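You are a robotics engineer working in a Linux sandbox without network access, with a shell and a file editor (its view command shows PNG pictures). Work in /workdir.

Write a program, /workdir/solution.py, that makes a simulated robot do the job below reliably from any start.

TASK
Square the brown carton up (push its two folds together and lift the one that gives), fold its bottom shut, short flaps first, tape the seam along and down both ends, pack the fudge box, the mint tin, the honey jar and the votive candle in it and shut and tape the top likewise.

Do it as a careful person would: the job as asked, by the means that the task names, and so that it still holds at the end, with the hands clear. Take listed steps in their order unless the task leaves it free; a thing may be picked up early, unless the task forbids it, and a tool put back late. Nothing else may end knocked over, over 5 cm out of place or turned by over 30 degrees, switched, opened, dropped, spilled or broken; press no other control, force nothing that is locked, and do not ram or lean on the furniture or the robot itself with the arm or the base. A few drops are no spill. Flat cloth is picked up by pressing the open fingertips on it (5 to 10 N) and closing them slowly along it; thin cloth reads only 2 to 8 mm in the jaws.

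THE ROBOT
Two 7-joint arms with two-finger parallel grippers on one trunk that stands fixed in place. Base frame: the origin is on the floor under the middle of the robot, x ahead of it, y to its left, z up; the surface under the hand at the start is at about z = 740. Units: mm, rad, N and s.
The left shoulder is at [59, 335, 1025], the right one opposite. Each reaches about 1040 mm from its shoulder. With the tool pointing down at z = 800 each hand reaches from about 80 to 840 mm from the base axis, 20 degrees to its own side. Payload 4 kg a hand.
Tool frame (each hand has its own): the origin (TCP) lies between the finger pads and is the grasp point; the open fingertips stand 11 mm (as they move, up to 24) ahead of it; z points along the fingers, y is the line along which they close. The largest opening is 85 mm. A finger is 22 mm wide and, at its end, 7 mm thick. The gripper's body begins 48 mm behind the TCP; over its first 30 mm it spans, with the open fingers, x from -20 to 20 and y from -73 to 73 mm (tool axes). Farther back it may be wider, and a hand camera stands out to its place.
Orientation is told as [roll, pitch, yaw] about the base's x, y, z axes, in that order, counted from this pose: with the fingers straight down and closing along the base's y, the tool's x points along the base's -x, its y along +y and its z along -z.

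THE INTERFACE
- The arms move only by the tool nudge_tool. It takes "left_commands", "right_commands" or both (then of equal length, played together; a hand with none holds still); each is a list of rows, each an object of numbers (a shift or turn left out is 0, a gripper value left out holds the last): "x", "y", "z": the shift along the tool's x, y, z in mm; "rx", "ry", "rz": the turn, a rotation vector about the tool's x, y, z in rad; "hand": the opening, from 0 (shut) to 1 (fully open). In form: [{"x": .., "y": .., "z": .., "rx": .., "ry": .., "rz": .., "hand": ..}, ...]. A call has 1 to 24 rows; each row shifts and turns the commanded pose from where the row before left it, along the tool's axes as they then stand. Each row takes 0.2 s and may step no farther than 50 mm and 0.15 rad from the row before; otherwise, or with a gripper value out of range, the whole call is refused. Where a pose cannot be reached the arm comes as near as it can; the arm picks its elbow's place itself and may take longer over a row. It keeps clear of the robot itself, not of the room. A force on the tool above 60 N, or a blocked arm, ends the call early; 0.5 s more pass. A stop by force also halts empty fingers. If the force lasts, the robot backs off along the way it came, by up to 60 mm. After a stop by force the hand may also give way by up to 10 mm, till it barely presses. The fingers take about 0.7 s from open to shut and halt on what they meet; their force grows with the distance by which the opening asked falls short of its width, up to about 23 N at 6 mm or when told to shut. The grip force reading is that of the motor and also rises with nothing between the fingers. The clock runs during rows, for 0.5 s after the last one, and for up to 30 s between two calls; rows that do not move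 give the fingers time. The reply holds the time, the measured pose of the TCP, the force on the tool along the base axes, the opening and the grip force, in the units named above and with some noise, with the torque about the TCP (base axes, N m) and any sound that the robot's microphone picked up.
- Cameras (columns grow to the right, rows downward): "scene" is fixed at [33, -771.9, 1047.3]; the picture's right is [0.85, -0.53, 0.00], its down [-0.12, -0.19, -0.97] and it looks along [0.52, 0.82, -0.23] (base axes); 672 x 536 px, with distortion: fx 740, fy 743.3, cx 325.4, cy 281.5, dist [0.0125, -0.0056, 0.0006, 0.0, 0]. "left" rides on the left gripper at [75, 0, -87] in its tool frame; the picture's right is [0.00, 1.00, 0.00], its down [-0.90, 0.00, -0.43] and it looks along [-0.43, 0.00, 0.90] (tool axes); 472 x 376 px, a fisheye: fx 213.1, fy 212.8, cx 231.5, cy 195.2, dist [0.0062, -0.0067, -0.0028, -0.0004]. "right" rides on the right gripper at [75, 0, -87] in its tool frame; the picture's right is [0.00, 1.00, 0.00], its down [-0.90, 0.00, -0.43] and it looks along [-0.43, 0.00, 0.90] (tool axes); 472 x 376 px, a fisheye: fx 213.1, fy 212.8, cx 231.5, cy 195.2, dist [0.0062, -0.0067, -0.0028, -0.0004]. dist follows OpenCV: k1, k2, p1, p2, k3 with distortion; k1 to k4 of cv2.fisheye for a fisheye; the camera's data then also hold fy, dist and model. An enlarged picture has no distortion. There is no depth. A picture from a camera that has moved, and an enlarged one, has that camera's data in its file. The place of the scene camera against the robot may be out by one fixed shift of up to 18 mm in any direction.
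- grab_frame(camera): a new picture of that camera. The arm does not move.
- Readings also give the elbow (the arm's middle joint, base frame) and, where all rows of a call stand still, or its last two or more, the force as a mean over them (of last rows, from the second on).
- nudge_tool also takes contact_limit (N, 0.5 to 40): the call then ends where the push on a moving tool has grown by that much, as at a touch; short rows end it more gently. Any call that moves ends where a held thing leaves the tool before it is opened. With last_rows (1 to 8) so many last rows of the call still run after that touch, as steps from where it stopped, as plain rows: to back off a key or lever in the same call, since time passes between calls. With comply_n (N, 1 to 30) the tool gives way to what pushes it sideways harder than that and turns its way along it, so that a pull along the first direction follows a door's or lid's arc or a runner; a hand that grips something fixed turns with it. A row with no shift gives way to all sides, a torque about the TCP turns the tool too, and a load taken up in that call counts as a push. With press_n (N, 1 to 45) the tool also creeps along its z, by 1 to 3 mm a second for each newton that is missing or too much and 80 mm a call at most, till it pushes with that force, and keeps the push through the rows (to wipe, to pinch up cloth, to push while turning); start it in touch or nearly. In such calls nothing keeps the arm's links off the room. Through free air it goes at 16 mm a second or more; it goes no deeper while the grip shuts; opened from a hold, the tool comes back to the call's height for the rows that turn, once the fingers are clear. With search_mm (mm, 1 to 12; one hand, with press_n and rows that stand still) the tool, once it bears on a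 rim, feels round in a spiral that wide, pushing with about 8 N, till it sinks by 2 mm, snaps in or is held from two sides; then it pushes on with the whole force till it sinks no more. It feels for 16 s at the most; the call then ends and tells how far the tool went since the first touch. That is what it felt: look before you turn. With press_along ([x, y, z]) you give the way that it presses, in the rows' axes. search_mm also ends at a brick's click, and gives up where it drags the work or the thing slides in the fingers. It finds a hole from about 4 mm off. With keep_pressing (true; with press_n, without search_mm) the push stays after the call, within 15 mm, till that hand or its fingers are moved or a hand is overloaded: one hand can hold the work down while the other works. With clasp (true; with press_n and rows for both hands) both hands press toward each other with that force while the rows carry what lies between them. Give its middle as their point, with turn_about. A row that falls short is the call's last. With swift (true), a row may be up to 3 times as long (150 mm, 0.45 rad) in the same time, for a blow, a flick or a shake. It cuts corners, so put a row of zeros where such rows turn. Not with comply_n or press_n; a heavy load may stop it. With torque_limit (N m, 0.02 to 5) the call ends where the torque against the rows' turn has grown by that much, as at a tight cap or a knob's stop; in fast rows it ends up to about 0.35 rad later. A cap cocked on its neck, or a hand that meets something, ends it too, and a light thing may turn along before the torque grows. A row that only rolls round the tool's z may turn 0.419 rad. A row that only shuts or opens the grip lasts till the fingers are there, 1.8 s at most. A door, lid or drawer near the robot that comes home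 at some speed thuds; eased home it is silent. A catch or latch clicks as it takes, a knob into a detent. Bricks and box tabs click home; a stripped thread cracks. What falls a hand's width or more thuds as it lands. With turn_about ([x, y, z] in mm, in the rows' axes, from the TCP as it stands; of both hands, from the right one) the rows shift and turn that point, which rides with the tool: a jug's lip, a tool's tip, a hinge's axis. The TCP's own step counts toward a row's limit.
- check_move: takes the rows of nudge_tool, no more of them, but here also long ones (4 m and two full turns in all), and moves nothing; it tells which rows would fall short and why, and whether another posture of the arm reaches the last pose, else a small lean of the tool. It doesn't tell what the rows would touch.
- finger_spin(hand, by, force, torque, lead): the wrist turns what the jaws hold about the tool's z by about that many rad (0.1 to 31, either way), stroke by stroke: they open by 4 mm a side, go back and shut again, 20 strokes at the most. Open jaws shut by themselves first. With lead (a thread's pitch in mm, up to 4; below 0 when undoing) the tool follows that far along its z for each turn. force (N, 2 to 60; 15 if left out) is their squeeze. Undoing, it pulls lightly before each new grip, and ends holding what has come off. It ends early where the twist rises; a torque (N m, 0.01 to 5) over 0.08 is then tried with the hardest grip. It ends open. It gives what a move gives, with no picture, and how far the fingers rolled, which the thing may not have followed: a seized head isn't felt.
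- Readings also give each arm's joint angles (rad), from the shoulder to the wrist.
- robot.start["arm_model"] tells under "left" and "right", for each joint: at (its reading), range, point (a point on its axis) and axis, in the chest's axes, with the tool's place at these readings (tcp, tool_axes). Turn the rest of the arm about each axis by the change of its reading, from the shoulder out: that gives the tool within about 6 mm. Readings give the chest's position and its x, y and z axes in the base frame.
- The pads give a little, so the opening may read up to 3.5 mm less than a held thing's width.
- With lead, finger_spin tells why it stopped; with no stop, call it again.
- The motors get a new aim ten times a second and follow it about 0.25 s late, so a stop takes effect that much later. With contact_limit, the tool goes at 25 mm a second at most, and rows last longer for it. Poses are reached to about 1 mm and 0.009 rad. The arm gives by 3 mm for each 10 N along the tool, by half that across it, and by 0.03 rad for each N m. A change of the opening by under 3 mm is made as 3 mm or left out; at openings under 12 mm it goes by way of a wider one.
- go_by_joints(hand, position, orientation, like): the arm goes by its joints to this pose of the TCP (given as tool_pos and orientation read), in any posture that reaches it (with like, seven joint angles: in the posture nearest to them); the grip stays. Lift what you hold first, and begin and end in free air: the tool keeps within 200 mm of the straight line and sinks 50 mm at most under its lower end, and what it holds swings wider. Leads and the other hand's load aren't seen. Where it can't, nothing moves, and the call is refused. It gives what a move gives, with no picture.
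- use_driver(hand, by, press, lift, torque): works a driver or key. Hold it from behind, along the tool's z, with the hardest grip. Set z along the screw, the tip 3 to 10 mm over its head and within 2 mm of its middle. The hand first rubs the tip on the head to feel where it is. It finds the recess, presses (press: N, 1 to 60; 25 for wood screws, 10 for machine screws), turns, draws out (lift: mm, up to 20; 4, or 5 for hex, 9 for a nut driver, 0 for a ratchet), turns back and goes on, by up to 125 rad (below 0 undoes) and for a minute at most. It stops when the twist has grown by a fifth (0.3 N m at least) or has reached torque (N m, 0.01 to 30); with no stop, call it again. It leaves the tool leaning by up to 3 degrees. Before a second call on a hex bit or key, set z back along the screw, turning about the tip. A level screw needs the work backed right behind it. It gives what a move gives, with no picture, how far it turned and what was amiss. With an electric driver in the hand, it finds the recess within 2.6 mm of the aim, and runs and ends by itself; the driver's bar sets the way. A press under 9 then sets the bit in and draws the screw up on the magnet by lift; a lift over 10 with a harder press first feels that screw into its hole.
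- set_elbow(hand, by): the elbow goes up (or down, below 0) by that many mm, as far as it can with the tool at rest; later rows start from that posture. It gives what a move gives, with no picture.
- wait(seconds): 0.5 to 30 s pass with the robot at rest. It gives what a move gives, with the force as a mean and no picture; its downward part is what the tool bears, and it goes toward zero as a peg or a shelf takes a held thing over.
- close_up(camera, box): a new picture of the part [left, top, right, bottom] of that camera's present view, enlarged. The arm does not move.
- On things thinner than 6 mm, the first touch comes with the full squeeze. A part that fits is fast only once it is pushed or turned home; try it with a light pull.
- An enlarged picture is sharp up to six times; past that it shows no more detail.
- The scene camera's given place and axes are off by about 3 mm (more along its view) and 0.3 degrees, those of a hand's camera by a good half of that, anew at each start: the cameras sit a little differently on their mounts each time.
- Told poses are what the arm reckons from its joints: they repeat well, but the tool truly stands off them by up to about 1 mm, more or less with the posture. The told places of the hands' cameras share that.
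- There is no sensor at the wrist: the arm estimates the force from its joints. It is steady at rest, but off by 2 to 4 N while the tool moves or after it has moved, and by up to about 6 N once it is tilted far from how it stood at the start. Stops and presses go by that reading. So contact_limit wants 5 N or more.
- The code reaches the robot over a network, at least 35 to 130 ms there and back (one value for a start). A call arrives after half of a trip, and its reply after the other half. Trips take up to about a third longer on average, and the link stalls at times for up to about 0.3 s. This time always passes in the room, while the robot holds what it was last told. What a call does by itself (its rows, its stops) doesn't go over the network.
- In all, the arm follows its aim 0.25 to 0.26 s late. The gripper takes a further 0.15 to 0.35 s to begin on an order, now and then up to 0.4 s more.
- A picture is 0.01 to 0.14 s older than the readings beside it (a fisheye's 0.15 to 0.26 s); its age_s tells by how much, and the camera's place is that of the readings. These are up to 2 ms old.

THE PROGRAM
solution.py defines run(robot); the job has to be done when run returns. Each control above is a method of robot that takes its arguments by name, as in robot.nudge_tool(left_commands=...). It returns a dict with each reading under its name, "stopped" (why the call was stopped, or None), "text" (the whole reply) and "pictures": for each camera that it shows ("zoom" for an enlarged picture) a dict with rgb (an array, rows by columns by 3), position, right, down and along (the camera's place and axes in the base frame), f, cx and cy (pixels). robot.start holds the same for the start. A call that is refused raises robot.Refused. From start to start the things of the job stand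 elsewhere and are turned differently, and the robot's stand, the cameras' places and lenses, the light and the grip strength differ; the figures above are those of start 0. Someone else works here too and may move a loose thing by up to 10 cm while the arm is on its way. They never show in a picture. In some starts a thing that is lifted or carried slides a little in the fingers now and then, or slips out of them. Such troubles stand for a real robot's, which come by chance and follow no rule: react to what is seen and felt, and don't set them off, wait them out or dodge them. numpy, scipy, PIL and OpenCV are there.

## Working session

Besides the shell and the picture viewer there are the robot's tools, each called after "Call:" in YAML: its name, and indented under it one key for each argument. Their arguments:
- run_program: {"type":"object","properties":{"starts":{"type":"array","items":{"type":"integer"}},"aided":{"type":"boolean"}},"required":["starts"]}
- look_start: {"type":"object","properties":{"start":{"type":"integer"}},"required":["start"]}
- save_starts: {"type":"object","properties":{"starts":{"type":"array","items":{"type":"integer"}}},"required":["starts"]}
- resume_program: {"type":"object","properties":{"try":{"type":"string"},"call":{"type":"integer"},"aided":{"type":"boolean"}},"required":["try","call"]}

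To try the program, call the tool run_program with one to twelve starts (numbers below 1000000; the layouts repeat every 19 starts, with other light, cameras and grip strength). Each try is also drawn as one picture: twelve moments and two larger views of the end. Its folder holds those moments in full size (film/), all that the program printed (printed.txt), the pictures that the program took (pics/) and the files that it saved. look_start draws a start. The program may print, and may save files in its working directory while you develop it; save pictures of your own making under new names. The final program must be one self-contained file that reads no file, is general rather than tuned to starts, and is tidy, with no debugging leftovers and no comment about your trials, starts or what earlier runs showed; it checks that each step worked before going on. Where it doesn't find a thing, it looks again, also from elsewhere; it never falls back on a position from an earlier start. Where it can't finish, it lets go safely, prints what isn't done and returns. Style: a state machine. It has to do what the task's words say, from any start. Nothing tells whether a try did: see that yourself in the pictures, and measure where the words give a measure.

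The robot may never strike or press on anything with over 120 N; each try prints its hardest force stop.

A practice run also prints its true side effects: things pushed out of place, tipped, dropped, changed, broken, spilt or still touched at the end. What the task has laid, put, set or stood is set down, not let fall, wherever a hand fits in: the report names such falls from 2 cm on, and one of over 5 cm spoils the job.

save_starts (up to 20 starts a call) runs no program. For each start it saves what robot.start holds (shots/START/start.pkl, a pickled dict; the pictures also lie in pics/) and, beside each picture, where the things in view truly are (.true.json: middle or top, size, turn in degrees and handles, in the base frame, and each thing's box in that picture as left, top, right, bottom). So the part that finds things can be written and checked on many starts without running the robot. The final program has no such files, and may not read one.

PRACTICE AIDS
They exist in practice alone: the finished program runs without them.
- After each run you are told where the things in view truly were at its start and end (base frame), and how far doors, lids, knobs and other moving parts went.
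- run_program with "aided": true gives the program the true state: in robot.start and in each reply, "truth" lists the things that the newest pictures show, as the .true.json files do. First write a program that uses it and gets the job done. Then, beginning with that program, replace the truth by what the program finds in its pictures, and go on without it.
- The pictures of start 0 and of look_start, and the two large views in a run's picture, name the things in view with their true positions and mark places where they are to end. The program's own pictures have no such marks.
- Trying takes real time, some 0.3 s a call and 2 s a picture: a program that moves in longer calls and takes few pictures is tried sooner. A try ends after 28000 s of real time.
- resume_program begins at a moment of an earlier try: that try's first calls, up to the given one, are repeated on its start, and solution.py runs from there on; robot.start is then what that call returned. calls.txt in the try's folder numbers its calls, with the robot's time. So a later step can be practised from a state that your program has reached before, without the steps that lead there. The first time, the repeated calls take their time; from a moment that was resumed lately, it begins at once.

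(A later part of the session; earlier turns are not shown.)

```bash
cd /workdir; cat src/b_vision.py
```

```text
# ---------------------------------------------------------------- vision

def colour_ratios(rgb):
    logs = np.log(cv2.GaussianBlur(np.asarray(rgb, np.float32) + 2, (0, 0), 0.7))
    return np.dstack([logs[..., 0] - logs[..., 1], logs[..., 1] - logs[..., 2], logs[..., 1]])


def table_colour(rgb):
    """The ratios of the green table top, which fills much of the picture."""
    ratios = colour_ratios(rgb)
    green = (ratios[..., 0] < -0.05) & (ratios[..., 0] > -0.5) & (ratios[..., 2] > math.log(60))
    if green.mean() < 0.03:
        raise Setback("the table is not in view")
    return np.median(ratios[green], axis=0)


class View:
    """A picture of a hand's fisheye camera, without the part that the hand itself hides."""

    def __init__(self, picture, reference, position, axes, opening):
        self.picture = picture
        self.eye = np.array(picture["position"], float)
        self.axes = np.column_stack([picture["right"], picture["down"], picture["along"]])
        self.ratios = colour_ratios(picture["rgb"]) - reference
        self.layers = {"rgb": np.asarray(picture["rgb"], np.float32),
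                       "yellow": self.ratios[..., 1].astype(np.float32)}
        rows, columns = np.indices(self.ratios.shape[:2])
        seen = (np.hypot(columns - picture["cx"], rows - picture["cy"]) < 1.07 * picture["f"])
        seen = seen.astype(np.uint8)
        half, end = opening / 2, finger_length(opening)
        for s in (1, -1):
            for points in (slab((-13, 13), (s * (half - 2), s * (half + 11)), (end + 2, end - 40)),
                           np.vstack([slab((-16, 18), (s * (half - 2), s * (half + 26)), (end - 36,)),
                                      slab((-22, 22), (0, s * 80), (-70,))])):
                self.hide(seen, position + points @ axes.T)
        self.hide(seen, position + slab((-22, 22), (-45, 45), (-45, -80)) @ axes.T)
        self.layers["seen"] = seen.astype(np.float32)

    def hide(self, seen, points):
        cv2.fillConvexPoly(seen, cv2.convexHull(np.round(self.project(points)).astype(np.int32)), 0)

    def project(self, points):
        p, (k1, k2, k3, k4) = self.picture, self.picture["dist"][:4]
        local = (points - self.eye) @ self.axes
        radius = np.hypot(local[..., 0], local[..., 1]) + 1e-9
        angle = np.minimum(np.arctan2(radius, local[..., 2]), 1.5)
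        a2 = angle * angle
        scale = angle * (1 + a2 * (k1 + a2 * (k2 + a2 * (k3 + a2 * k4)))) / radius
        return np.stack([p["cx"] + p["f"] * local[..., 0] * scale,
                         p["cy"] + p["fy"] * local[..., 1] * scale], axis=-1)

    def layer(self, colour):
        """How much each pixel is of that colour, from 0 to 1."""
        if colour.startswith("not "):
            return 1 - self.layer(colour[4:])
        if colour not in self.layers:
            start, end, radius, (darkest, brightest) = COLOURS[colour]
            offset, stretch = self.ratios[..., :2] - start, np.subtract(end, start)
            share = np.clip(offset @ stretch / (stretch @ stretch), 0, 1)
            distance = np.linalg.norm(offset - share[..., None] * stretch, axis=-1)
            light = np.minimum(self.ratios[..., 2] - darkest, brightest - self.ratios[..., 2])
            like = np.minimum(0.5 + 1.5 * (1 - distance / radius), 0.5 + 2.5 * light)
            self.layers[colour] = np.clip(like, 0, 1).astype(np.float32)
        return self.layers[colour]

    def sample(self, colour, points):
        """The layer at a two-dimensional array of points."""
        pixels = self.project(points).astype(np.float32)
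        return cv2.remap(self.layer(colour), pixels[..., 0], pixels[..., 1], cv2.INTER_LINEAR)

    def share(self, colour, points):
        """How much of what is seen of the points has that colour."""
        seen = self.sample("seen", points[None])
        return float((self.sample(colour, points[None]) * seen).sum() / max(seen.sum(), 0.5 * len(points)))


def level_grid(centre, half_x, half_y, z, step):
    xs, ys = (np.arange(-(half // step), half // step + 1) * step for half in (half_x, half_y))
    return vec(centre[0], centre[1], z) + xs[:, None, None] * X + ys[None, :, None] * Y


def outline_bands(half_n, half_t, inner, gap, outer):
    """A pattern: bands inside and outside a rectangle, or a circle where half_t is None."""
    def bands(n, t):
        depth = np.hypot(n, t) - half_n if half_t is None else np.maximum(abs(n) - half_n, abs(t) - half_t)
        return (depth < 0) & (depth > -inner), (depth > gap) & (depth < gap + outer)
    return bands, math.hypot(half_n, half_t or 0) + 1.5 * (gap + outer)


def search(views, pattern, colours, z, near, reach, yaws=(0,), step=3.0):
    """Where at height z the pattern's two areas best show the two colours: score, place, view."""
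    bands, size = pattern
    grid = level_grid(near, reach + size, reach + size, z, step)
    allowed = np.abs(grid[..., :2] - near[:2]).max(axis=-1) <= reach
    window = level_grid((0, 0), size, size, 0, step)
    seen = [view.sample("seen", grid) for view in views]
    maps = [[view.sample(colour, grid) * mask for colour in colours] for view, mask in zip(views, seen)]
    best = (0.0, None, None)
    for yaw in yaws:
        kernels = [(band / band.sum()).astype(np.float32)
                   for band in bands(window @ heading(yaw), window @ heading(yaw + 90))]
        for view, mask, layers in zip(views, seen, maps):
            score = allowed.astype(np.float32)
            for kernel, layer in zip(kernels, layers):
                score *= cv2.filter2D(layer, -1, kernel) / (0.15 + 0.85 * np.maximum(
                    cv2.filter2D(mask, -1, kernel), 0.5))
            cell = np.unravel_index(score.argmax(), score.shape)
            if score[cell] > best[0]:
                best = (float(score[cell]), Place(*grid[cell][:2], yaw), view)
    return best


def silhouette(view, parts, spacing=3.0):
    """For each part, its uncovered outline: corner pairs, shares between them and normals."""
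    cones = []
    for points, _ in parts:
        rays = points - view.eye
        local = rays @ frame(rays.mean(axis=0), view.axes[:, 0])
        first = cv2.convexHull((1000 * local[:, :2] / local[:, 2:]).astype(np.float32),
                               returnPoints=False).ravel()
        second = np.roll(first, -1)
        normals = unit(np.cross(rays[first], rays[second]))
        cones.append((first, second, normals * -np.sign(normals @ rays.mean(axis=0))[:, None]))
    outlines = []
    for (points, _), (first, second, normals) in zip(parts, cones):
        lengths = np.linalg.norm(points[second] - points[first], axis=1)
        ends = np.cumsum(lengths)
        along = np.arange(spacing / 2, ends[-1], spacing)
        edge = np.searchsorted(ends, along)
        share = (1 - (ends[edge] - along) / lengths[edge])[:, None]
        beyond = points[first[edge]] * (1 - share) + points[second[edge]] * share + 4 * normals[edge]
        bare = np.all([((beyond - view.eye) @ cone[2].T).max(axis=1) > 0 for cone in cones], axis=0)
        outlines.append((first[edge][bare], second[edge][bare], share[bare], normals[edge][bare]))
    return outlines


def edge_offsets(view, colour, points, normals, reach):
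    """How far along each normal the colour ends, how clearly, and whether that is in view."""
    step = np.linalg.norm(points - view.eye, axis=1).mean() / view.picture["f"] / 2
    count, width = int(reach / step) + 3, 6
    offsets = np.arange(-count - width, count + width + 1) * step
    lines = points[:, None] + normals[:, None] * offsets[None, :, None]
    kernel = np.r_[np.ones(width), 0, -np.ones(width)][None].astype(np.float32) / width
    seen = cv2.erode(view.sample("seen", lines), np.ones((1, 2 * width + 1), np.uint8)) > 0.99
    drop = cv2.filter2D(view.sample(colour, lines), -1, kernel) * seen
    peak = (drop * (1 - 0.3 * np.abs(offsets) / offsets[-1]))[:, width:-width].argmax(axis=1) + width
    rows, window = np.arange(len(peak)), np.arange(-4, width + 1)
    blend = view.sample("rgb", lines)[rows[:, None], peak[:, None] + window]
    blend = blend - blend[:, -1:]
    inside = (blend * blend[:, :1]).sum(axis=2) / ((blend[:, :1] ** 2).sum(axis=2) + 1e-6)
    edge = offsets[peak] + (window[0] - 0.5 + np.clip(inside, 0, 1).sum(axis=1)) * step
    return edge, drop[rows, peak], seen[:, count + width]


Fit = namedtuple("Fit", "values support doubt")


def fit(views, shape, values, spread, reaches=(14, 10, 6, 4, 3)):
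    """Move a shape's outline onto the edges in the views.

    The support is the share of the visible outline that found its edge; the doubt tells for
    each value how loosely the edges fix it. spread is how far the values may be off.
    """
    start = np.array(values, float)
    values, prior = start.copy(), np.diag(1 / np.array(spread, float) ** 2)
    support, information = 0.0, prior
    for reach in reaches:
        parts = shape(*values)
        nudged = [shape(*(values + 0.1 * row)) for row in np.eye(len(values))]
        slopes, errors, found = [], [], []
        for view in views:
            for k, (first, second, share, normals) in enumerate(silhouette(view, parts)):
                if not len(first):
                    continue
                points, *moved = (p[k][0][first] * (1 - share) + p[k][0][second] * share
                                  for p in (parts, *nudged))
                error, height, seen = edge_offsets(view, parts[k][1], points, normals, reach)
                slopes.append(np.column_stack([((m - points) * normals).sum(axis=1) / 0.1 for m in moved])[seen])
                errors.append(error[seen])
                found.append(height[seen] > 0.35)
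        slopes, errors, found = np.vstack(slopes), np.hstack(errors), np.hstack(found)
        if found.sum() < 12:
            return Fit(values, 0.0, np.array(spread, float))
        change = np.zeros(len(values))
        for scale in (reach, reach / 2, reach / 3):
            weight = found / (1 + ((errors - slopes @ change) / scale) ** 2) / 4
            information = slopes.T @ (slopes * weight[:, None]) + prior
            change = np.linalg.solve(information, slopes.T @ (weight * errors) + prior @ (start - values))
        values = values + change
        support = float(np.mean(found & (np.abs(errors - slopes @ change) < 3)))
    return Fit(values, support, np.sqrt(np.diag(np.linalg.inv(information))))


def settle(views, shape, place, extra=(), least=0.5):
    """The fit of a thing on the table from a rough place on, or None if it does not hold."""
    result = fit(views, shape, (*place.values, *extra), (30, 30, 15, *[20] * len(extra)))
    return result if result.support >= least and result.doubt[:2].max() < 2.5 else None


def find_carton(views, form, near, reach):
    """The fit of the carton in that form, at the place expected or within reach of it."""
    result = settle(views, form.shape, near, form.extra, least=0.7)
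    if result:
        return result
    score, place, view = search(views, outline_bands(*form.half_sizes, 10, 2, 10), ("card", "not card"),
                                form.level, near.foot, reach, range(-88, 90, 4), 4.0)
    return settle([view], form.shape, place, form.extra) if score > 0.25 else None


def find_good(views, good, near, reach):
    half = good.width / 2
    sizes, yaws = ((good.length / 2, half), range(-90, 90, 10)) if good.length else ((half, None), (0,))
    score, place, view = search(views, outline_bands(*sizes, 60, 5, 12), (good.name, "table"),
                                TABLE + good.height, near.foot, reach, yaws)
    result = score > 0.25 and settle([view], good_shape(good), place, least=0.4)
    return Place(*result.values) if result else None


def find_gun(views, near, reach):
    """The gun's place, from the roll about its hub and the way that the handle points."""
    score, roll, view = search(views, outline_bands(36, None, 36, 4, 13), ("handle", "tape"),
                               GUN_LEVEL + 24, near.foot, reach)
    if score < 0.3:
        return None
    handle = slab(np.arange(-145, -30, 5), (-22, -17, -12), (GUN_LEVEL + 16,))
    places = [Place(*Place(roll.x, roll.y, yaw).world(-GUN_ROLL)[:2], yaw) for yaw in range(-180, 180, 2)]
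    place = max(places, key=lambda p: view.share("handle", p.world(handle)))
    result = settle([view], gun_shape, place, least=0.4)
    return Place(*result.values) if result else None


def find_leaflet(views, near, reach):
    """The middle of the leaflet's white lower edge."""
    def bands(n, t):
        return ((n > 0) & (n < 10) & (abs(t) < 205),
                (n > -16) & (n < -4) & (abs(t) < 205) | (n > 0) & (n < 25) & (abs(abs(t) - 245) < 20))
    score, place, _ = search(views, (bands, 280), ("paper", "not paper"), TABLE, near.foot, reach,
                             range(-30, 31, 2), 4.0)
    return place if score > 0.3 else None


def slot_side(views, flat):
    """1 if the slot between the upper flaps is nearer to the left fold, else -1."""
    def darkness(side):
        points = flat.world(slab(np.r_[-115:-60:4, 60:115:4], side * np.arange(28, 44), (TABLE + FLAT_THICKNESS,)))
        return sum(view.share("not card", points) for view in views)
    return 1 if darkness(1) >= darkness(-1) else -1


def taped_share(view, carton, alongs, heights):
    """At how many of these places the seam's middle is yellower than the card to both sides."""
    def yellow(ns):
        points = carton.world(slab(ns, alongs, heights)).reshape(len(ns), -1, 3)
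        return view.sample("yellow", points).mean(axis=0)
    card = np.minimum(yellow((-50, -45, -40)), yellow((40, 45, 50)))
    return float(np.mean(np.minimum(yellow((-12, -8, -4)), yellow((4, 8, 12))) > card + 0.17))
```

```bash
cd /workdir; cat src/c_motion.py
```

```text
# ---------------------------------------------------------------- motion

class Arm:
    """One arm's kinematics, to foresee which way round its wrist can turn."""

    def __init__(self, start, hand):
        model = start["arm_model"][hand]
        chest, origin = np.array(start["chest axes"], float).T, np.array(start["chest position"], float)
        self.zero = np.array(model["at"], float)
        self.points = np.array(model["point"]) @ chest.T + origin
        self.axes = unit(model["axis"]) @ chest.T
        self.tcp = chest @ np.array(model["tcp"]) + origin
        self.tool = Rotation.from_matrix(chest @ np.array(model["tool_axes"]).T).as_matrix()
        self.shoulder = self.points[1]

    def forward(self, joints):
        rotation, shift, points, axes = np.eye(3), np.zeros(3), [], []
        for point, axis, angle in zip(self.points, self.axes, joints - self.zero):
            points.append(rotation @ point + shift)
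            axes.append(rotation @ axis)
            step = cv2.Rodrigues(axes[-1] * angle)[0]
            rotation, shift = step @ rotation, step @ (shift - points[-1]) + points[-1]
        return rotation @ self.tcp + shift, rotation @ self.tool, np.array(points), np.array(axes)

    def follow(self, joints, position, orientation):
        """The joint angles next to these that reach the pose, joint limits aside."""
        for _ in range(8):
            tcp, tool, points, axes = self.forward(joints)
            error = np.r_[(position - tcp) / 300, cv2.Rodrigues(orientation @ tool.T)[0].ravel()]
            if norm(error) < 2e-3:
                break
            jacobian = np.vstack([np.cross(axes, tcp - points).T / 300, axes.T])
            step = jacobian.T @ np.linalg.solve(jacobian @ jacobian.T + 1e-3 * np.eye(6), error)
            joints = joints + step * min(1, 0.5 / np.abs(step).max())
        return joints

    def stretch(self, position, orientation, *_):
        """How far the wrist is from the shoulder in that pose."""
        return norm(position - orientation[:, 2] * WRIST_BACK - self.shoulder)


def swing_and_twist(start, end, extra_twist=0.0):
    """The way from one orientation to another as a function of 0..1, and its angle in rad."""
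    axis = np.cross(start[:, 2], end[:, 2])
    swing = math.atan2(norm(axis), start[:, 2] @ end[:, 2])
    axis = unit(axis) if norm(axis) > 1e-9 else start[:, 0]
    rest = (cv2.Rodrigues(axis * swing)[0] @ start).T @ end
    twist = math.atan2(rest[1, 0], rest[0, 0]) + extra_twist
    return (lambda s: cv2.Rodrigues(axis * swing * s)[0] @ start @ cv2.Rodrigues(Z * twist * s)[0],
            math.hypot(swing, twist))


class Hands:
    """Both arms, moved through waypoints in the base frame."""

    def __init__(self, robot):
        self.robot, self.reading = robot, robot.start
        self.arms = {hand: Arm(robot.start, hand) for hand in HANDS}
        self.aim = {hand: self.pose(hand) for hand in HANDS}
        self.zero = {hand: np.zeros(3) for hand in HANDS}
        self.load = dict.fromkeys(HANDS)
        self.table = {}
        self.sounds = []

    def pose(self, hand):
        orientation = Rotation.from_euler("xyz", self.reading[hand + "_orientation"]).as_matrix()
        return np.array(self.reading[hand + "_tool_pos"], float), orientation @ np.diag([-1.0, 1.0, -1.0])

    def opening(self, hand):
        return float(np.clip(self.reading[hand + "_width"], 0, FULL_OPENING))

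    def force(self, hand):
        """The force on the tool since the last true_up."""
        return np.array(self.reading[hand + "_ft_force"], float) - self.zero[hand]

    def true_up(self, *hands):
        """In free air: take the measured pose for the aim and the measured force for none."""
        for hand in hands or HANDS:
            position, orientation = self.pose(hand)
            askew = Rotation.from_matrix(orientation.T @ self.aim[hand][1]).magnitude() > 0.015
            self.aim[hand] = position, orientation if askew else self.aim[hand][1]
            self.zero[hand] = np.array(self.reading[hand + "_ft_force"], float)

    def wait(self, seconds):
        self.take(self.robot.wait(seconds=seconds))

    def take(self, reading):
        self.reading = reading
        self.sounds += re.findall(r"heard: ([^\n]*)", reading["text"])

    def heard(self, sound):
        return any(sound in line for line in self.sounds)

    def view(self, hand, picture):
        if hand not in self.table:
            self.table[hand] = table_colour(picture["rgb"])
        return View(picture, self.table[hand], *self.pose(hand), self.opening(hand))

    def look(self, *hands):
        self.wait(0.5)
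        return [self.view(hand, self.robot.grab_frame(camera=hand)["pictures"][hand]) for hand in hands]

    def grip(self, hand, opening):
        self.go(**{hand: [(*self.aim[hand], opening)]})
        self.wait(0.5)

    def shifted(self, hand, shift, *opening):
        return (self.aim[hand][0] + shift, self.aim[hand][1], *opening)

    def both(self, pairs, **options):
        """Go through pairs of (left, right) waypoints."""
        return self.go([pair[0] for pair in pairs], [pair[1] for pair in pairs], **options)

    def go(self, left=(), right=(), step=48.0, spin=0.145, touch=None):
        """Go through the waypoints, the hands reaching their k-th ones together.

        With touch, a push of that many N ends the move, and the result is False.
        """
        ways = {hand: list(way) for hand, way in zip(HANDS, (left, right)) if len(way)}
        poses = {hand: [] for hand in ways}
        last = {hand: self.aim[hand] for hand in ways}
        joints = {hand: np.array(self.reading[hand + "_joint angles"], float) for hand in ways}
        for k in range(max(map(len, ways.values()))):
            legs, count = {}, 1
            for hand, way in ways.items():
                position, orientation, *opening = way[min(k, len(way) - 1)]
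                path, angle, joints[hand] = self.leg(hand, joints[hand], last[hand], (position, orientation))
                legs[hand] = last[hand][0], position, path, opening
                count = max(count, math.ceil(max(norm(position - last[hand][0]) / step, angle / spin) - 1e-6))
                last[hand] = position, orientation
            for hand, (start, end, path, opening) in legs.items():
                poses[hand] += [(start + (end - start) * s, path(s), *opening)
                                for s in np.arange(1, count + 1) / count]
        return self.play(poses, touch)

    def leg(self, hand, joints, start, end):
        """How to turn between two poses: the long way round where the wrist's stop is between."""
        path, angle = swing_and_twist(start[1], end[1])
        count = int(norm(end[0] - start[0]) / 120 + angle / 0.5) + 1
        for s in np.arange(1, count + 1) / count:
            joints = self.arms[hand].follow(joints, start[0] + (end[0] - start[0]) * s, path(s))
        if abs(joints[6]) > math.pi + 0.15 and angle > 0.5:
            arm, full = self.arms[hand], -2 * math.pi * np.sign(joints[6])
            path, angle = swing_and_twist(start[1], end[1], full * np.sign(arm.axes[6] @ arm.tool[:, 2]))
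            joints = joints + full * np.eye(7)[6]
        return path, angle, joints

    def play(self, poses, touch):
        """Send the poses as rows, 24 to a call."""
        for first in range(0, max(map(len, poses.values())), 24):
            arguments = {"contact_limit": touch} if touch else {}
            for hand, way in poses.items():
                rows = arguments[hand + "_commands"] = []
                for position, orientation, *opening in way[first:first + 24]:
                    here, axes = self.aim[hand]
                    change = np.r_[axes.T @ (position - here), Rotation.from_matrix(axes.T @ orientation).as_rotvec()]
                    rows.append(dict(zip(("x", "y", "z", "rx", "ry", "rz"), map(float, change))))
                    if opening:
                        rows[-1]["hand"] = min(1.0, opening[0] / FULL_OPENING)
                    self.aim[hand] = position, orientation
            self.take(self.robot.nudge_tool(**arguments))
            stop = self.reading["stopped"] or ""
            short = re.search(r"[^\n]*out of reach[^\n]*", self.reading["text"])
            if not (stop or short):
                continue
            aims = self.aim
            self.aim = {hand: self.pose(hand) if stop or hand in poses else aims[hand] for hand in HANDS}
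            if "left the tool" in stop:
                row = first + int(re.search(r"row (\d+)", stop).group(1))
                rest = {hand: way[min(row, len(way) - 1):] for hand, way in poses.items()}
                self.wait(0.5)
                self.check_loads()
                return self.go(**{hand: rest.get(hand, [aims[hand]]) for hand in HANDS}, touch=touch)
            if touch and "contact" in stop:
                return False
            raise Setback(stop or short.group(0))
        self.check_loads()
        return True

    def check_loads(self):
        for hand, load in self.load.items():
            if load and self.opening(hand) < 8:
                self.load[hand] = None
                raise Setback(f"the {load} slipped out of the {hand} hand")


def above(point, distance, yaw=0.0, opening=FULL_OPENING):
    """The waypoint that has a hand's camera that far over the point."""
    return (point + Z * (distance - CAMERA_BACK) - heading(yaw) * CAMERA_OUT,
            frame(-Z, heading(yaw)), opening)


def clasp(point, along, gap, camera, slant):
    """Both shut hands at the carton's end walls, their fingers slanted about the camera's side."""
    outward, pair = np.cross(camera, along), []
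    for side in (1, -1):
        axes = frame(-side * along * cos(slant) - outward * sin(slant), camera)
        upper_edge = 7 * (outward * cos(slant) - side * along * sin(slant))
        pair.append(tip_at(point + side * along * (HALF_LENGTH + gap) + 7 * outward - upper_edge, axes))
    return pair
```

```bash
cd /workdir; sed -n 1,330p src/d_job.py
```

```text
# ---------------------------------------------------------------- the job

STEPS = ("square the carton up", "fold the bottom shut", "tape the bottom", "turn the carton over",
         *("pack the " + good.name for good in GOODS), "fold the top shut", "tape the top")
SAFE_LEVEL = TABLE + 330.0
MOST_SETBACKS = 3
GUN = "tape gun"


class Job:
    """The state machine: each state is a method that returns the name of the next one."""

    def __init__(self, robot):
        self.robot, self.hands = robot, Hands(robot)
        self.end = "bottom"
        self.done = []
        self.carton = Place(450, -150)
        self.station = self.gun = self.gun_home = self.leaflet = self.gun_hang = self.lifted_from = None
        self.goods = {}
        self.side = 1

    def run(self):
        state, setbacks = "survey", Counter()
        while state:
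            try:
                state = self.step(state)
            except (Setback, self.robot.Refused) as setback:
                print(f"{state} ({self.end}): {setback}")
                setbacks[state, len(self.done)] += 1
                going_on = self.let_go() and setbacks[state, len(self.done)] <= MOST_SETBACKS
                state = (getattr(setback, "resume", None) or state) if going_on else None
        missing = [step for step in STEPS if step not in self.done]
        print("Not done: " + ", ".join(missing) if missing else "The carton is packed and taped.")

    def step(self, state):
        return getattr(self, state)()

    def tick(self, step):
        if step not in self.done:
            self.done.append(step)

    def let_go(self):
        """Lay down what the hands hold and take them clear of everything; False if that fails."""
        hands = self.hands
        try:
            hands.wait(0.5)
            self.rise("right" if hands.load["right"] == GUN else "left")
            self.rise("left" if hands.load["right"] == GUN else "right")
            for hand, load in hands.load.items():
                if load == GUN:
                    self.return_gun()
                elif load:
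                    self.put_back(hand)
        except (Setback, self.robot.Refused) as setback:
            print(f"letting go: {setback}")
            return False
        return True

    def rise(self, hand):
        """Take a hand off the carton's side, or off what its fingers are round, and up."""
        hands = self.hands
        position, axes = hands.aim[hand] = hands.pose(hand)
        outside = self.carton.local(position)[:2]
        outside -= np.clip(outside, (-HALF_WIDTH, -HALF_LENGTH), (HALF_WIDTH, HALF_LENGTH))
        if hands.load[hand] == GUN:
            position = position - 25 * self.carton.t * (position[2] < SAFE_LEVEL - 100)
        elif hands.opening(hand) < 8 and norm(outside) > 1 and position[2] < TOP[self.end] + FLAP:
            position = position + 20 * unit(outside[0] * self.carton.n + outside[1] * self.carton.t)
        height = lack(position[2], TOP[self.end] + FLAP + (190 if hands.load[hand] == GUN else 70))
        hands.go(**{hand: [(position, axes), (position + Z * height, axes)]}, step=30)

    # ------------------------------------------------------------ looking

    def surroundings(self, without=None):
        """The convex parts of what stands about the carton."""
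        parts = [(block(2000, 2000, 0, TABLE - 30), "table")]
        parts += leaflet_shape(*self.leaflet.values) if self.leaflet else []
        parts += gun_shape(*self.gun.values) if GUN not in self.hands.load.values() else []
        for good in GOODS:
            if good.name in self.goods and good != without:
                parts += good_shape(good)(*self.goods[good.name].values)
        return parts

    def parked(self, hand):
        y = float(np.clip(self.carton.y + SIDE[hand] * 360, -620, 620))
        return vec(380, y, SAFE_LEVEL), frame(-Z, X), FULL_OPENING

    def locate(self, form, lost=None):
        """Find the carton in that form from above; gives the fit's further values."""
        for distance, shift in ((210, 0 * X), (300, -40 * X), (330, 50 * X - 60 * Y)):
            top = self.carton.at(0, 0, form.level) + shift
            self.hands.go([self.parked("left")], [above(top, distance)])
            result = find_carton(self.hands.look("right"), form, self.carton, 170)
            if result:
                self.carton = Place(*result.values[:2], wrap(result.values[2], 180))
                self.hands.true_up()
                if norm(self.carton.foot[:2] - top[:2]) < 70:
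                    return result.values[3:]
        raise Setback(f"the carton is not seen {form.name}", lost)

    def glance(self, form):
        """With both hands at the carton, see that it is still where they expect it."""
        result = settle(self.hands.look(*HANDS), form.shape, self.carton, form.extra, least=0.4)
        if not result or not self.carton.close_to(Place(*result.values[:3]), 13, 5):
            raise Setback("the carton is not where the hands expect it")
        self.hands.true_up()

    def survey(self):
        """Find everything from above and choose where the carton is to stand."""
        hands = self.hands
        views = []
        if not hands.table:
            views = [hands.view(hand, self.robot.start["pictures"][hand]) for hand in HANDS]
            flat = find_carton(views, FLAT, self.carton, 350)
            self.carton = Place(*flat.values) if flat else self.carton
        for shift in (20 * X, -70 * X - 60 * Y, 80 * X + 60 * Y):
            centre = vec(np.clip(self.carton.x, 380, 520), np.clip(self.carton.y, -330, -60), TABLE) + shift
            hands.go([above(centre + 380 * Y, 470)], [above(centre - 40 * Y, 470)])
            fresh = hands.look(*HANDS)
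            views += fresh
            flat = find_carton(fresh[1:], FLAT, self.carton, 350)
            self.carton = Place(*flat.values[:2], wrap(flat.values[2], 180)) if flat else self.carton
            self.gun = find_gun(fresh, self.carton, 600) or self.gun
            self.leaflet = find_leaflet(views, Place(700, self.carton.y), 300)
            for good in GOODS:
                place = find_good(fresh, good, Place(470, self.carton.y + 250), 380)
                self.goods.update({good.name: place} if place else {})
            if flat and self.gun and len(self.goods) == len(GOODS):
                self.side = slot_side(fresh[1:], self.carton)
                self.station = self.choose_station(views)
                return "square_up"
        raise Setback("the carton, the tape gun or one of the goods is not found")

    def choose_station(self, views):
        """The place with the most room for the carton and the hands, well within reach."""
        grid = level_grid((450, -200), 300, 330, TABLE, 5)
        bare = np.max([view.sample("table", grid) * view.sample("seen", grid) for view in views], axis=0)
        inside = np.all(np.abs(self.carton.local(grid)[..., :2]) < (HALF_TUBE + 8, FLAT_HALF_LENGTH + 8), axis=-1)
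        taken = grid[cv2.blur(np.maximum(bare, inside).astype(np.float32), (3, 3)) < 0.4]
        goods = np.array([place.foot for place in self.goods.values()])
        gun = self.gun.world([GUN_ROLL, GUN_GRIP, GUN_ROLLER])
        leaflet = self.leaflet.world(slab((0,), range(-210, 211, 30), (0,))) if self.leaflet else None

        def cost(place):
            def gap(points, half_n=HALF_WIDTH):
                return np.linalg.norm(np.maximum(np.abs(place.local(points)[:, :2]) - (half_n, HALF_LENGTH), 0), axis=1)
            total = ((place.x - 440) / 10) ** 2 + ((place.y + 200) / 12) ** 2
            total += 5 * (gap(taken, HALF_TUBE) < 6).sum()
            total += (lack(gap(goods), 90) ** 2).sum() / 4 + (lack(gap(gun), (115, 110, 60)) ** 2).sum() / 4
            return total + (0 if leaflet is None else lack(gap(leaflet).min(), 105) ** 2 / 6)
        return min((Place(x, y) for x in range(370, 521, 10) for y in range(-330, -99, 10)), key=cost)

    # ------------------------------------------------------------ erecting

    def fold_fingers(self, offset, lifted, backed, lift_lean=4.0, back_lean=0.0):
        """Both hands' waypoints with the fingers' inner edges at two points (along, height)."""
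        along, pair = self.carton.t * self.side, []
        for (v, z), lean, outward in ((lifted, lift_lean, along), (backed, back_lean, -along)):
            axes = turn(self.carton.n * self.side, -lean) @ frame(-Z, outward)
            pair.append(tip_at(self.carton.at(offset, 0, TABLE + z) + along * v + axes[:, 0] * 11, axes))
        return pair[::self.side]

    def rolled_fingers(self, offset, opened, rolled, squeeze, hinge, depth, back_lean, lift_lean):
        """The fingers at the folds of the carton, opened by one angle and rolled by another."""
        short = opened - rolled
        lifted = vec(hinge, BOARD) + 220 * vec(cos(rolled), sin(rolled))
        backed = vec(hinge, BOARD) + 150 * vec(-cos(short), sin(short))
        across = unit(backed - lifted) * squeeze
        lifted += across + BOARD * vec(max(sin(rolled), sin(min(short, 90))), -1)
        lifted[1] = max(lifted[1], 1.5 + 11 * sin(lift_lean))
        slope = max(back_lean, short - 90)
        backed -= across + BOARD * vec(sin(short), cos(short)) + depth[0] * vec(sin(slope), cos(slope))
        return self.fold_fingers(offset, lifted, backed - vec(0, depth[1]), lift_lean, back_lean)

    def square_up(self):
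        """Push the folds together, lift the one that gives and bend the carton past square."""
        hands, fold, things = self.hands, FLAT_HALF_LENGTH, Obstacles(self.surroundings())
        for _ in range(4):
            offset = max(range(-40, 41, 5), key=lambda n: min(6, *(
                things.room(*pose) for pose in self.fold_fingers(n, (fold + 7, 10), (-fold - 7, 10)))) - abs(n) / 20)
            hands.both([self.fold_fingers(offset, (fold + 7, 90), (-fold - 7, 90))])
            result = settle(hands.look(*HANDS), flat_shape, self.carton, least=0.4)
            if not result:
                raise Setback("the flat carton is not where it was", "survey")
            before, self.carton = self.carton, Place(*result.values[:2], wrap(result.values[2], 180))
            if self.carton.close_to(before, 12, 4):
                break
        hands.true_up()
        hands.both([self.fold_fingers(offset, (fold + 7, z), (-fold - 7, z)) for z in (70, 18)], step=25)
        hands.both([self.fold_fingers(offset, (fold + gap, z), (-fold - gap, 1)) for gap, z in
                    ((7, 1.5), (-4, 1.5), (-8, 16.5), (-14, 16.5))], step=5)

        def roll(rows, step):
            hands.both([self.rolled_fingers(offset, opened, rolled, squeeze, hinge, (depth, 0), back_lean, lift_lean)
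                        for opened, rolled, squeeze, hinge, depth, back_lean, lift_lean in rows], step=step)
        roll([(8, 8, 14, -35, 0, 0, 4), (12, 12, 10, -35, 0, 0, 4), (20, 20, 6, -37, 0, 0, 4)], 8)
        roll([(25, 12, 6, -45, 0, 0, 4), (30, 0, 5, -55, 0, 0, 4), (45, 0, 4, -65, 2, 8, 4)], 12)
        roll([(60, 0, 4, -75, 6, 16, 6), (75, 0, 4, -75, 12, 20, 14), (90, 2, 4, -75, 20, 22, 28),
              (105, 15, 4, -75, 20, 20, 32), (120, 30, 4, -75, 20, 18, 32), (130, 40, 4, -75, 20, 15, 32),
              (135, 45, 7, -75, 20, 15, 32)], 13)
        hands.wait(3)
        roll([(120, 30, 3, -75, 20, 18, 32), (105, 15, 2, -75, 20, 20, 32), (90, 2, 0, -75, 20, 22, 30),
              (75, 0, -3, -75, 20, 22, 25)], 18)
        lifter, backer = HANDS[::self.side]
        along = self.carton.t * self.side
        hands.go(**{lifter: [hands.shifted(lifter, along * v + Z * z) for v, z in ((10, 0), (25, 30), (50, 250))],
                    backer: [hands.shifted(backer, -along * v + Z * z) for v, z in ((10, 0), (20, 30), (40, 130))]})
        self.carton = Place(*self.carton.at(0, 7 * self.side, 0)[:2], self.carton.yaw)
        return "stand_up"

    def squeeze(self, pair_at):
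        """Close the clasp on the carton's end walls and check that it bears."""
        self.hands.true_up()
        self.hands.both([pair_at(4), pair_at(-6)], step=9)
        if min(SIDE[hand] * self.hands.force(hand) @ self.carton.t for hand in HANDS) < 4:
            raise Setback("the hands do not feel the carton between them")

    def carry(self, level, slant):
        """Lift the carton between both hands, at that level, and set it down at its station."""
        hands, start = self.hands, self.carton

        def pair_at(gap, share=0.0, lift=0.0):
            place = start.towards(self.station, share)
            return clasp(place.at(0, 0, level + lift), place.t, gap, place.n, slant)
        hands.both([pair_at(45, 0, 130), pair_at(25)])
        self.glance(TUBE)
        self.squeeze(pair_at)
        hands.both([pair_at(-6, share, 65) for share in (0, 0.5, 1)] + [pair_at(-6, 1, 10)], step=20, spin=0.06)
        hands.both([pair_at(-6, 1, -2), pair_at(8, 1, -1)], step=6)
        self.carton = self.station
        hands.both([pair_at(25, 1), pair_at(45, 1, 130)])

    def stand_up(self):
        """Stand the squared carton at its station with its bottom flaps up."""
        hands = self.hands
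        height, = self.locate(TUBE, "survey")
        if height < 2 * HALF_WIDTH - 15:
            raise Setback("the carton has not stayed square", "survey")
        self.tick("square the carton up")
        if not self.carton.close_to(self.station, 25, 5):
            self.carry(TUBE.level - 28, 55)
            self.locate(TUBE)
        start = self.carton

        def pair_at(gap, angle=0.0, lift=0.0):
            place = start.towards(self.station, angle / 90)
            rotation = turn(place.t, angle)
            centre = place.at(0, 0, TABLE + HALF_WIDTH * cos(angle) + HALF_TUBE * sin(angle) + lift)
            return clasp(centre + rotation @ (38 * Z - 32 * place.n), place.t, gap,
                         rotation @ (place.n * cos(50) + Z * sin(50)), 12)
        hands.both([pair_at(50, 0, 120), pair_at(30)])
        self.glance(TUBE)
        self.squeeze(pair_at)
        hands.both([pair_at(-6, angle, 22) for angle in np.linspace(0, 90, 13)], step=25)
        hands.both([pair_at(-6, 90, -1), pair_at(5, 90)], step=8)
        self.carton = self.station
        hands.both([pair_at(35, 90), pair_at(60, 90, 130)], step=30)
        return "fold_short"

    def turn_over(self):
        """Turn the carton over between both hands, so that its open top is up."""
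        self.locate(roof_form("bottom", 90.0))
        hands, start = self.hands, self.carton

        def pair_at(gap, z, angle=0.0, slant=22.0):
            place, pair = start.towards(self.station, angle / 180), []
            for position, axes, opening in clasp(place.at(0, 0, TABLE + z), place.t, gap, place.n, slant):
                pair.append((position, frame(axes[:, 2], turn(place.t, angle) @ place.n), opening))
            return pair
        hands.both([pair_at(70, 220), pair_at(30, 92)])
        self.glance(roof_form("bottom", 90.0))
        self.squeeze(lambda gap: pair_at(gap, 92))
        hands.both([pair_at(-6, 140), pair_at(-6, 185, 0, 0)], step=15, spin=0.08)
        hands.both([pair_at(-6, 185, angle, 0) for angle in (45, 90, 135, 180)])
        hands.both([pair_at(-6, 130, 180), pair_at(-6, 100, 180)], step=15, spin=0.08)
        hands.both([pair_at(-6, 86, 180)], step=5)
        self.carton, self.end = self.station, "top"
        hands.both([pair_at(8, 88, 180), pair_at(35, 95, 180)], step=12)
        hands.both([pair_at(70, 260, 180)])
        self.locate(open_form("top"))
        self.tick("turn the carton over")
        return "pack"

    # ------------------------------------------------------------ folding

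    def flap_finger(self, hinge, inward, axes, angle, radius, clear):
        """The waypoint with a shut finger's edge on the outside of a flap that stands at the angle."""
        point = (hinge + radius * (Z * cos(angle) + inward * sin(angle))
                 + (BOARD + clear) * (Z * sin(angle) - inward * cos(angle)))
        return tip_at(point + axes[:, 0] * 10 * np.clip((80 - angle) / 12, -1, 1), axes)

    def fold_short(self):
        """Bend both short flaps far inwards, so that they spring back no higher than level."""
        hands = self.hands
        self.locate(open_form(self.end))
        carton = self.carton

        def pair_at(angle, clear=0.0, lift=0.0):
            return [raised(self.flap_finger(
                carton.at(0, side * (HALF_LENGTH - BOARD), TOP[self.end] - 2 * BOARD), -side * carton.t,
                frame(-Z - side * carton.t * 0.2 * min(1, angle / 60), side * carton.t), angle, 52, clear), lift)
                for side in (1, -1)]
        hands.both([pair_at(0, 40, 70)])
        self.glance(open_form(self.end))
        hands.both([pair_at(0, 10)])
        hands.both([pair_at(angle) for angle in np.linspace(0, 156, 14)], step=14)
        hands.wait(8)
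        hands.both([pair_at(angle) for angle in (140, 120, 105, 90, 70)] + [pair_at(70, 0, 130)])
        return "fold_long"

    def fold_long(self):
        """Fold both long flaps down over the short ones; they spring back to a roof."""
        hands = self.hands
        self.locate(roof_form(self.end, 0.0))
        carton = self.carton

        def pair_at(angle, clear=0.0, lift=0.0):
            return [raised(self.flap_finger(
                carton.at(side * (HALF_WIDTH - BOARD), side * 16, TOP[self.end] - BOARD), -side * carton.n,
                frame(turn(carton.t, side * 10 * min(1, angle / 45)) @ turn(carton.n, -side * 30) @ -Z, side * carton.n),
                angle, 56, clear), lift + BOARD * sin(angle)) for side in (1, -1)]
        hands.both([pair_at(0, 25, 70)])
        self.glance(roof_form(self.end, 0.0))
        hands.both([pair_at(0, 10)])
        hands.both([pair_at(angle) for angle in np.linspace(0, 97, 10)], step=12)
        hands.wait(4)
        hands.both([pair_at(angle) for angle in (80, 65, 50, 35)] + [pair_at(35, 20, 90)])
        if min(self.locate(roof_form(self.end, 50.0))) < 35:
            raise Setback("a long flap has not stayed folded")
        self.tick(f"fold the {self.end} shut")
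```

```bash
cd /workdir; sed -n 330,620p src/d_job.py
```

```text
        self.tick(f"fold the {self.end} shut")
        return "tape"

    # ------------------------------------------------------------ taping

    def gun_grasp(self, swing=0.0, lift=0.0):
        """The pose that holds the gun's handle, lifted about the roller by the angle of swing."""
        grip = self.gun.world(GUN_GRIP) + Z * (GUN_LEVEL + lift)
        return grip + 220 * (self.gun.n * (1 - cos(swing)) + Z * sin(swing)), frame(-Z, -self.gun.n)

    def gun_carried(self):
        return vec(480, self.carton.y - 330, TABLE + 400), frame(-Z, X)

    def take_gun(self):
        hands = self.hands
        for lift in (160, 160, 260, 160, 160):
            hands.go([self.parked("left")], [(*self.gun_grasp(0, 300), 55), (*self.gun_grasp(0, lift), 55)])
            place = find_gun(hands.look("right"), self.gun, 220)
            if place:
                before, self.gun = self.gun, place
                if lift == 160 and place.close_to(before, 20, 8):
                    break
        else:
            raise Setback("the tape gun is not found")
        hands.true_up()
        for lift in (50, 0):
            if not hands.go(right=[self.gun_grasp(0, lift)], touch=10):
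                raise Setback("the fingers met something beside the gun's handle")
            result = settle(hands.look("right"), gun_shape, self.gun, least=0.4)
            if not result or not self.gun.close_to(Place(*result.values), 11, 4):
                raise Setback("the tape gun has been moved")
        hands.grip("right", 0)
        if not 15 < hands.opening("right") < 28:
            hands.grip("right", 55)
            raise Setback("the fingers did not shut on the gun's handle")
        hands.load["right"], self.gun_home = GUN, self.gun_home or self.gun
        hands.go(right=[self.gun_grasp(0, 150)], step=15)
        hands.go(right=[self.gun_grasp(0, 360)])

    def tip_gun(self):
        """With the left hand, tip the gun in the right one till its handle rests on the palm."""
        hands, grip = self.hands, vec(470, self.carton.y - 140, TABLE + 430)

        def finger(droop, clear=0.0):
            ahead, up = Y * cos(droop) - Z * sin(droop), Y * sin(droop) + Z * cos(droop)
            return tip_at(grip + 127 * ahead + (17 + clear) * up - 15 * X, frame(-Y - Z, X))
        hands.go(right=[(grip, frame(-Z, -Y))], spin=0.12)
        hands.go([raised(hands.aim["left"], 190), finger(0, 60), finger(0, 10)])
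        hands.go([finger(droop) for droop in np.linspace(0, GUN_HANG[3], 6)], step=12)
        hands.go([finger(GUN_HANG[3], 120)])
        hands.go(right=[self.gun_carried()], spin=0.12)

    def return_gun(self):
        hands, self.gun = self.hands, self.gun_home
        hands.go(right=[self.gun_carried(), self.gun_grasp(42, 210), self.gun_grasp(42, 28)], spin=0.12)
        hands.go(right=[self.gun_grasp(swing) for swing in (40, 30, 20, 10, 0)], step=15)
        hands.load["right"] = self.gun_home = None
        hands.grip("right", 55)
        hands.go(right=[self.gun_grasp(0, 300)])

    def roller_at(self, along, height, pitch):
        """The right hand's waypoint with the gun's roller there, from the middle of the seam."""
        carton, hang = self.carton, gun_axes(self.gun_hang[3])
        axes = turn(carton.n, pitch) @ np.column_stack([-Z, -carton.t, -carton.n]) @ hang.T
        return carton.at(0, along, TOP[self.end] + height) - axes @ (self.gun_hang[:3] + hang @ GUN_ROLLER), axes

    def measure_gun(self):
        """See with the left camera how the gun hangs in the right hand."""
        hands, carton = self.hands, self.carton
        self.gun_hang = vec(*GUN_HANG)
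        pose = self.roller_at(-250, TABLE + 130 - TOP[self.end], 0)
        middle = carton.at(0, -200, TABLE + 250)
        for rise in (30, 45):
            back = carton.t * cos(rise) + Z * sin(rise)
            hands.go([(middle + back * 200 - carton.n * CAMERA_OUT, frame(-back, carton.n), FULL_OPENING)],
                     [raised(pose, 60), pose], spin=0.12)
            result = fit(hands.look("left"), held_gun_shape(*hands.pose("right")), GUN_HANG, (15, 1, 15, 8),
                         (25, 18, 12, 8, 5, 4, 3))
            if result.support > 0.4 and np.all(np.abs(result.values - GUN_HANG) < (25, 5, 25, 12)):
                self.gun_hang = result.values
                hands.true_up()
                return
        raise Setback("the gun is not seen in the hand")

    def holding_flaps(self, along, height, opening):
        """The left hand's waypoint with a finger on either side of the seam."""
        carton = self.carton
        return tip_at(carton.at(0, along, TOP[self.end] + height),
                      frame(-Z * cos(20) - carton.t * sin(20), -carton.t), opening)

    def bracing(self, height):
        """The left hand's waypoint on the far flap, out of the way of the gun."""
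        carton, things, poses = self.carton, Obstacles(self.surroundings()), []
        for azimuth in (45, 40, 35, 30, 25):
            axes = frame(-(carton.t * cos(azimuth) + carton.n * sin(azimuth)) * cos(33) - Z * sin(33), Z)
            poses.append(tip_at(carton.at(55, 55, TOP[self.end] - 13) + axes[:, 0] * 10, axes))
        best = min(poses, key=lambda pose: lack(things.room(*pose), 10)
                   + lack(WRIST_REACH, self.hands.arms["left"].stretch(*pose)))
        return raised(best, height + 13)

    def lay_tape(self):
        """Roll the tape up the right end, along the seam and down the left end, and cut it."""
        hands, carton, edge = self.hands, self.carton, HALF_LENGTH
        deeper = np.zeros(3)

        def roll(rows, **options):
            hands.go(right=[(position + deeper, axes) for position, axes in (self.roller_at(*row) for row in rows)],
                     **options)

        def bear(row, way, force):
            for _ in range(3):
                missing = force + hands.force("right") @ way
                if -7 < missing < 2:
                    break
                deeper[:] += way * np.clip(missing, -1, 4)
                roll([row], step=5)
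        hands.go([self.holding_flaps(30, 150, 75), self.holding_flaps(0, 85, 75)],
                 [self.roller_at(-200, 40, 30), self.roller_at(-160, -40, 56)], spin=0.12)
        hands.true_up()
        hands.go([self.holding_flaps(0, height, opening) for height, opening in (
            (50, 75), (42, 62), (42, 62), (28, 62), (28, 44), (28, 44), (28, 44), (12, 44),
            (12, 26), (12, 26), (12, 26), (-10, 26))], step=8)
        hands.sounds.clear()
        roll([(-134, -40, 56)], step=20)
        roll([(-118, -40, 56)], step=5)
        bear((-118, -40, 56), carton.t, 7)
        roll([(-118, -4, 56)], step=8)
        if not hands.heard("rip"):
            raise Setback("the tape has not taken on the end wall")
        deeper[:] /= 2
        roll([(-120, 6, 52), (-119, 12, 44), (-110, 12, 34), (-100, 8, 28), (-90, 6, 25)], step=12, spin=0.1)
        deeper[:] = 0
        bear((-90, 6, 25), -Z, 6)
        roll([(-60, 6, 20)], step=12)
        hands.go([self.holding_flaps(0, 25, 40), self.holding_flaps(50, 60, 40), self.bracing(60), self.bracing(10)])
        hands.go([self.bracing(-13)], step=6)
        roll([(0, 6, 15), (50, 7, 10), (80, 8, 5), (105, 9, -10)], step=14)
        roll([(113, 10, -25)] + [(edge + 12 * sin(a), 12 * cos(a), pitch)
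                                 for a, pitch in ((30, -35), (60, -42), (90, -48))], step=15, spin=0.1)
        roll([(116, -8, -50), (112, -14, -50), (110, -24, -50)], step=6)
        bear((110, -24, -50), -carton.t, 8)
        roll([(110, -50, -50)], step=6)
        hands.sounds.clear()
        roll([(120, -50, -46), (126, -50, -36), (134, -50, -26)], step=10, spin=0.08)
        for row in ((170, -30, -26), (180, -20, -12), (190, 0, 0)):
            if not hands.heard("snap"):
                roll([row], step=15, spin=0.08)
        roll([(170, -30, -26), (170, 60, -10), (-100, 120, 10)])
        hands.go([self.bracing(60)])

    def tape(self):
        """Tape the seam with the gun and lay the gun back where it was."""
        self.take_gun()
        self.tip_gun()
        self.measure_gun()
        self.lay_tape()
        self.return_gun()
        return "check_tape"

    def check_tape(self):
        """See that the tape lies along the whole seam and down both ends."""
        hands, level = self.hands, TOP[self.end]
        self.locate(roof_form(self.end, 90.0))
        carton = self.carton
        parts = {"seam": (hands.look("right")[0], np.arange(-100, 101, 5), (level,))}
        hands.both([[above(carton.at(0, SIDE[hand] * 270, level), 170) for hand in HANDS]])
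        for hand, view in zip(HANDS, hands.look(*HANDS)):
            parts[hand + " end"] = view, (SIDE[hand] * HALF_LENGTH,), level - np.arange(12, 33, 4)
        for name, (view, ts, zs) in parts.items():
            if taped_share(view, carton, ts, zs) < 0.85:
                raise Setback(f"the tape does not lie on the {name}", "tape")
        self.tick(f"tape the {self.end}")
        return "turn_over" if self.end == "bottom" else "finish"

    # ------------------------------------------------------------ packing

    def grip_height(self, good):
        """How high over a good's foot the TCP holds it."""
        return max(good.height - 28, 4) + (4 if good.length else 0) + finger_length(good.width)

    def pick_pose(self, good, yaw):
        return self.goods[good.name].at(0, 0, TABLE + self.grip_height(good)), frame(-Z, heading(yaw))

    def place_pose(self, good):
        """The pose that has the good on the carton's floor."""
        carton, (across, along) = self.carton, good.slot
        camera = -np.sign(along) * carton.t
        axes = turn(carton.t, -good.tilt) @ frame(-Z * cos(good.lean) - camera * sin(good.lean), camera)
        slant = max(abs(good.tilt), good.lean)
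        height = self.grip_height(good) * cos(slant) + good.width / 2 * sin(slant)
        return carton.at(across, along, TABLE + 1.5 * BOARD + height), axes

    def choose_grasp(self, good):
        """The hand and the yaw with the most room about the good, within that arm's reach."""
        things = Obstacles(self.surroundings(good) + open_shape("top")(*self.carton.values))
        place, options = self.goods[good.name], []
        for hand in HANDS:
            arm = self.hands.arms[hand]
            for yaw in (place.yaw, place.yaw + 180) if good.length else range(0, 360, 15):
                pose = self.pick_pose(good, yaw)
                room = min(things.room(*raised(pose, z), good.width + 22) for z in (0, 40, 80, 120))
                far = max(arm.stretch(*raised(p, z)) for p in (pose, self.place_pose(good)) for z in (0, 200))
                ease = unit((pose[0] - arm.shoulder)[:2]) @ heading(yaw)[:2]
                options.append((min(room, 15) - 2 * lack(WRIST_REACH - 25, far) + 4 * ease + SIDE[hand], hand, yaw))
        return max(options)[1:]

    def pick(self, good):
        """Take the good from the table; gives the hand that holds it."""
        hands, hand = self.hands, None
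        for lift in (100, 100, 220, 100, 100):
            last, (hand, yaw) = hand, self.choose_grasp(good)
            pose = (*self.pick_pose(good, yaw), FULL_OPENING)
            if hand != last:
                other = HANDS[hand == "left"]
                hands.go(**{other: [hands.shifted(other, Z * lack(hands.aim[other][0][2], TABLE + 250)), self.aside(other)]})
            hands.go(**{hand: [hands.shifted(hand, Z * lack(hands.aim[hand][0][2], TABLE + 230)),
                               raised(pose, 220), raised(pose, lift)]})
            before = self.goods[good.name]
            place = find_good(hands.look(hand), good, before, 170)
            if place:
                self.goods[good.name] = place
                yaw += wrap(place.yaw - yaw, 180) if good.length else 0
                if lift == 100 and place.close_to(before, 15, 15 if good.length else 90):
                    break
        else:
            raise Setback(f"the {good.name} is not found")
        hands.true_up()
        pose = self.lifted_from = self.pick_pose(good, yaw)
        for lift in (45, 0):
            if not hands.go(**{hand: [(*raised(pose, lift), good.width + 22)]}, touch=10):
                raise Setback(f"the fingers met something at the {good.name}")
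            result = settle(hands.look(hand), good_shape(good), place, least=0.4)
            if not result or not place.close_to(Place(*result.values), 10, 8 if good.length else 90):
                raise Setback(f"the {good.name} has been moved")
        hands.grip(hand, 0)
        if abs(hands.opening(hand) - good.width) > 5:
            hands.grip(hand, good.width + 22)
            raise Setback(f"the fingers did not shut on the {good.name}")
        hands.load[hand] = good.name
        hands.go(**{hand: [raised(pose, 40), raised(pose, 225)]}, step=35)
        return hand

    def put_back(self, hand):
        """Set a good down where it was taken from."""
        hands, pose = self.hands, self.lifted_from
        hands.go(**{hand: [raised(pose, 235), raised(pose, 70)]})
        hands.go(**{hand: [pose]}, touch=9)
        hands.load[hand] = None
        hands.grip(hand, hands.opening(hand) + 22)
        hands.go(**{hand: [raised(pose, 235)]})

    def aside(self, hand):
        """Where a hand waits while the other one packs."""
        return vec(330, SIDE[hand] * 560, SAFE_LEVEL), frame(-Z, X), FULL_OPENING

    def pack(self):
        """Put the next good into the carton."""
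        hands = self.hands
        good = next((good for good in GOODS if "pack the " + good.name not in self.done), None)
        if not good:
            return "fold_short"
        hand = self.pick(good)
        hands.go(**{hand: [raised(self.place_pose(good), 235)]}, step=40)
        result = find_carton(hands.look(hand), open_form("top"), self.carton, 150)
        if not result:
            raise Setback("the open carton is not seen")
        self.carton = Place(*result.values[:2], wrap(result.values[2], 180))
        hands.true_up()
        pose = self.place_pose(good)
        hands.go(**{hand: [raised(pose, 190)]})
        if not hands.go(**{hand: [raised(pose, 1)]}, touch=9) and hands.aim[hand][0][2] > pose[0][2] + 12:
            raise Setback(f"the {good.name} met something on its way into the carton")
        hands.load[hand] = None
        hands.grip(hand, good.width + 8)
        hands.go(**{hand: [raised(pose, 50), raised(pose, 235)]}, step=30)
        del self.goods[good.name]
        top = self.carton.at(*good.slot, TABLE + 1.5 * BOARD + good.height)
        print(good.name, hands.look(hand)[0].share(good.name, level_grid(top, 14, 14, top[2], 2).reshape(-1, 3)))
        self.tick("pack the " + good.name)
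        return "pack"

    def finish(self):
        self.hands.both([[self.parked(hand) for hand in HANDS]])
        return None


def run(robot):
    Job(robot).run()
```

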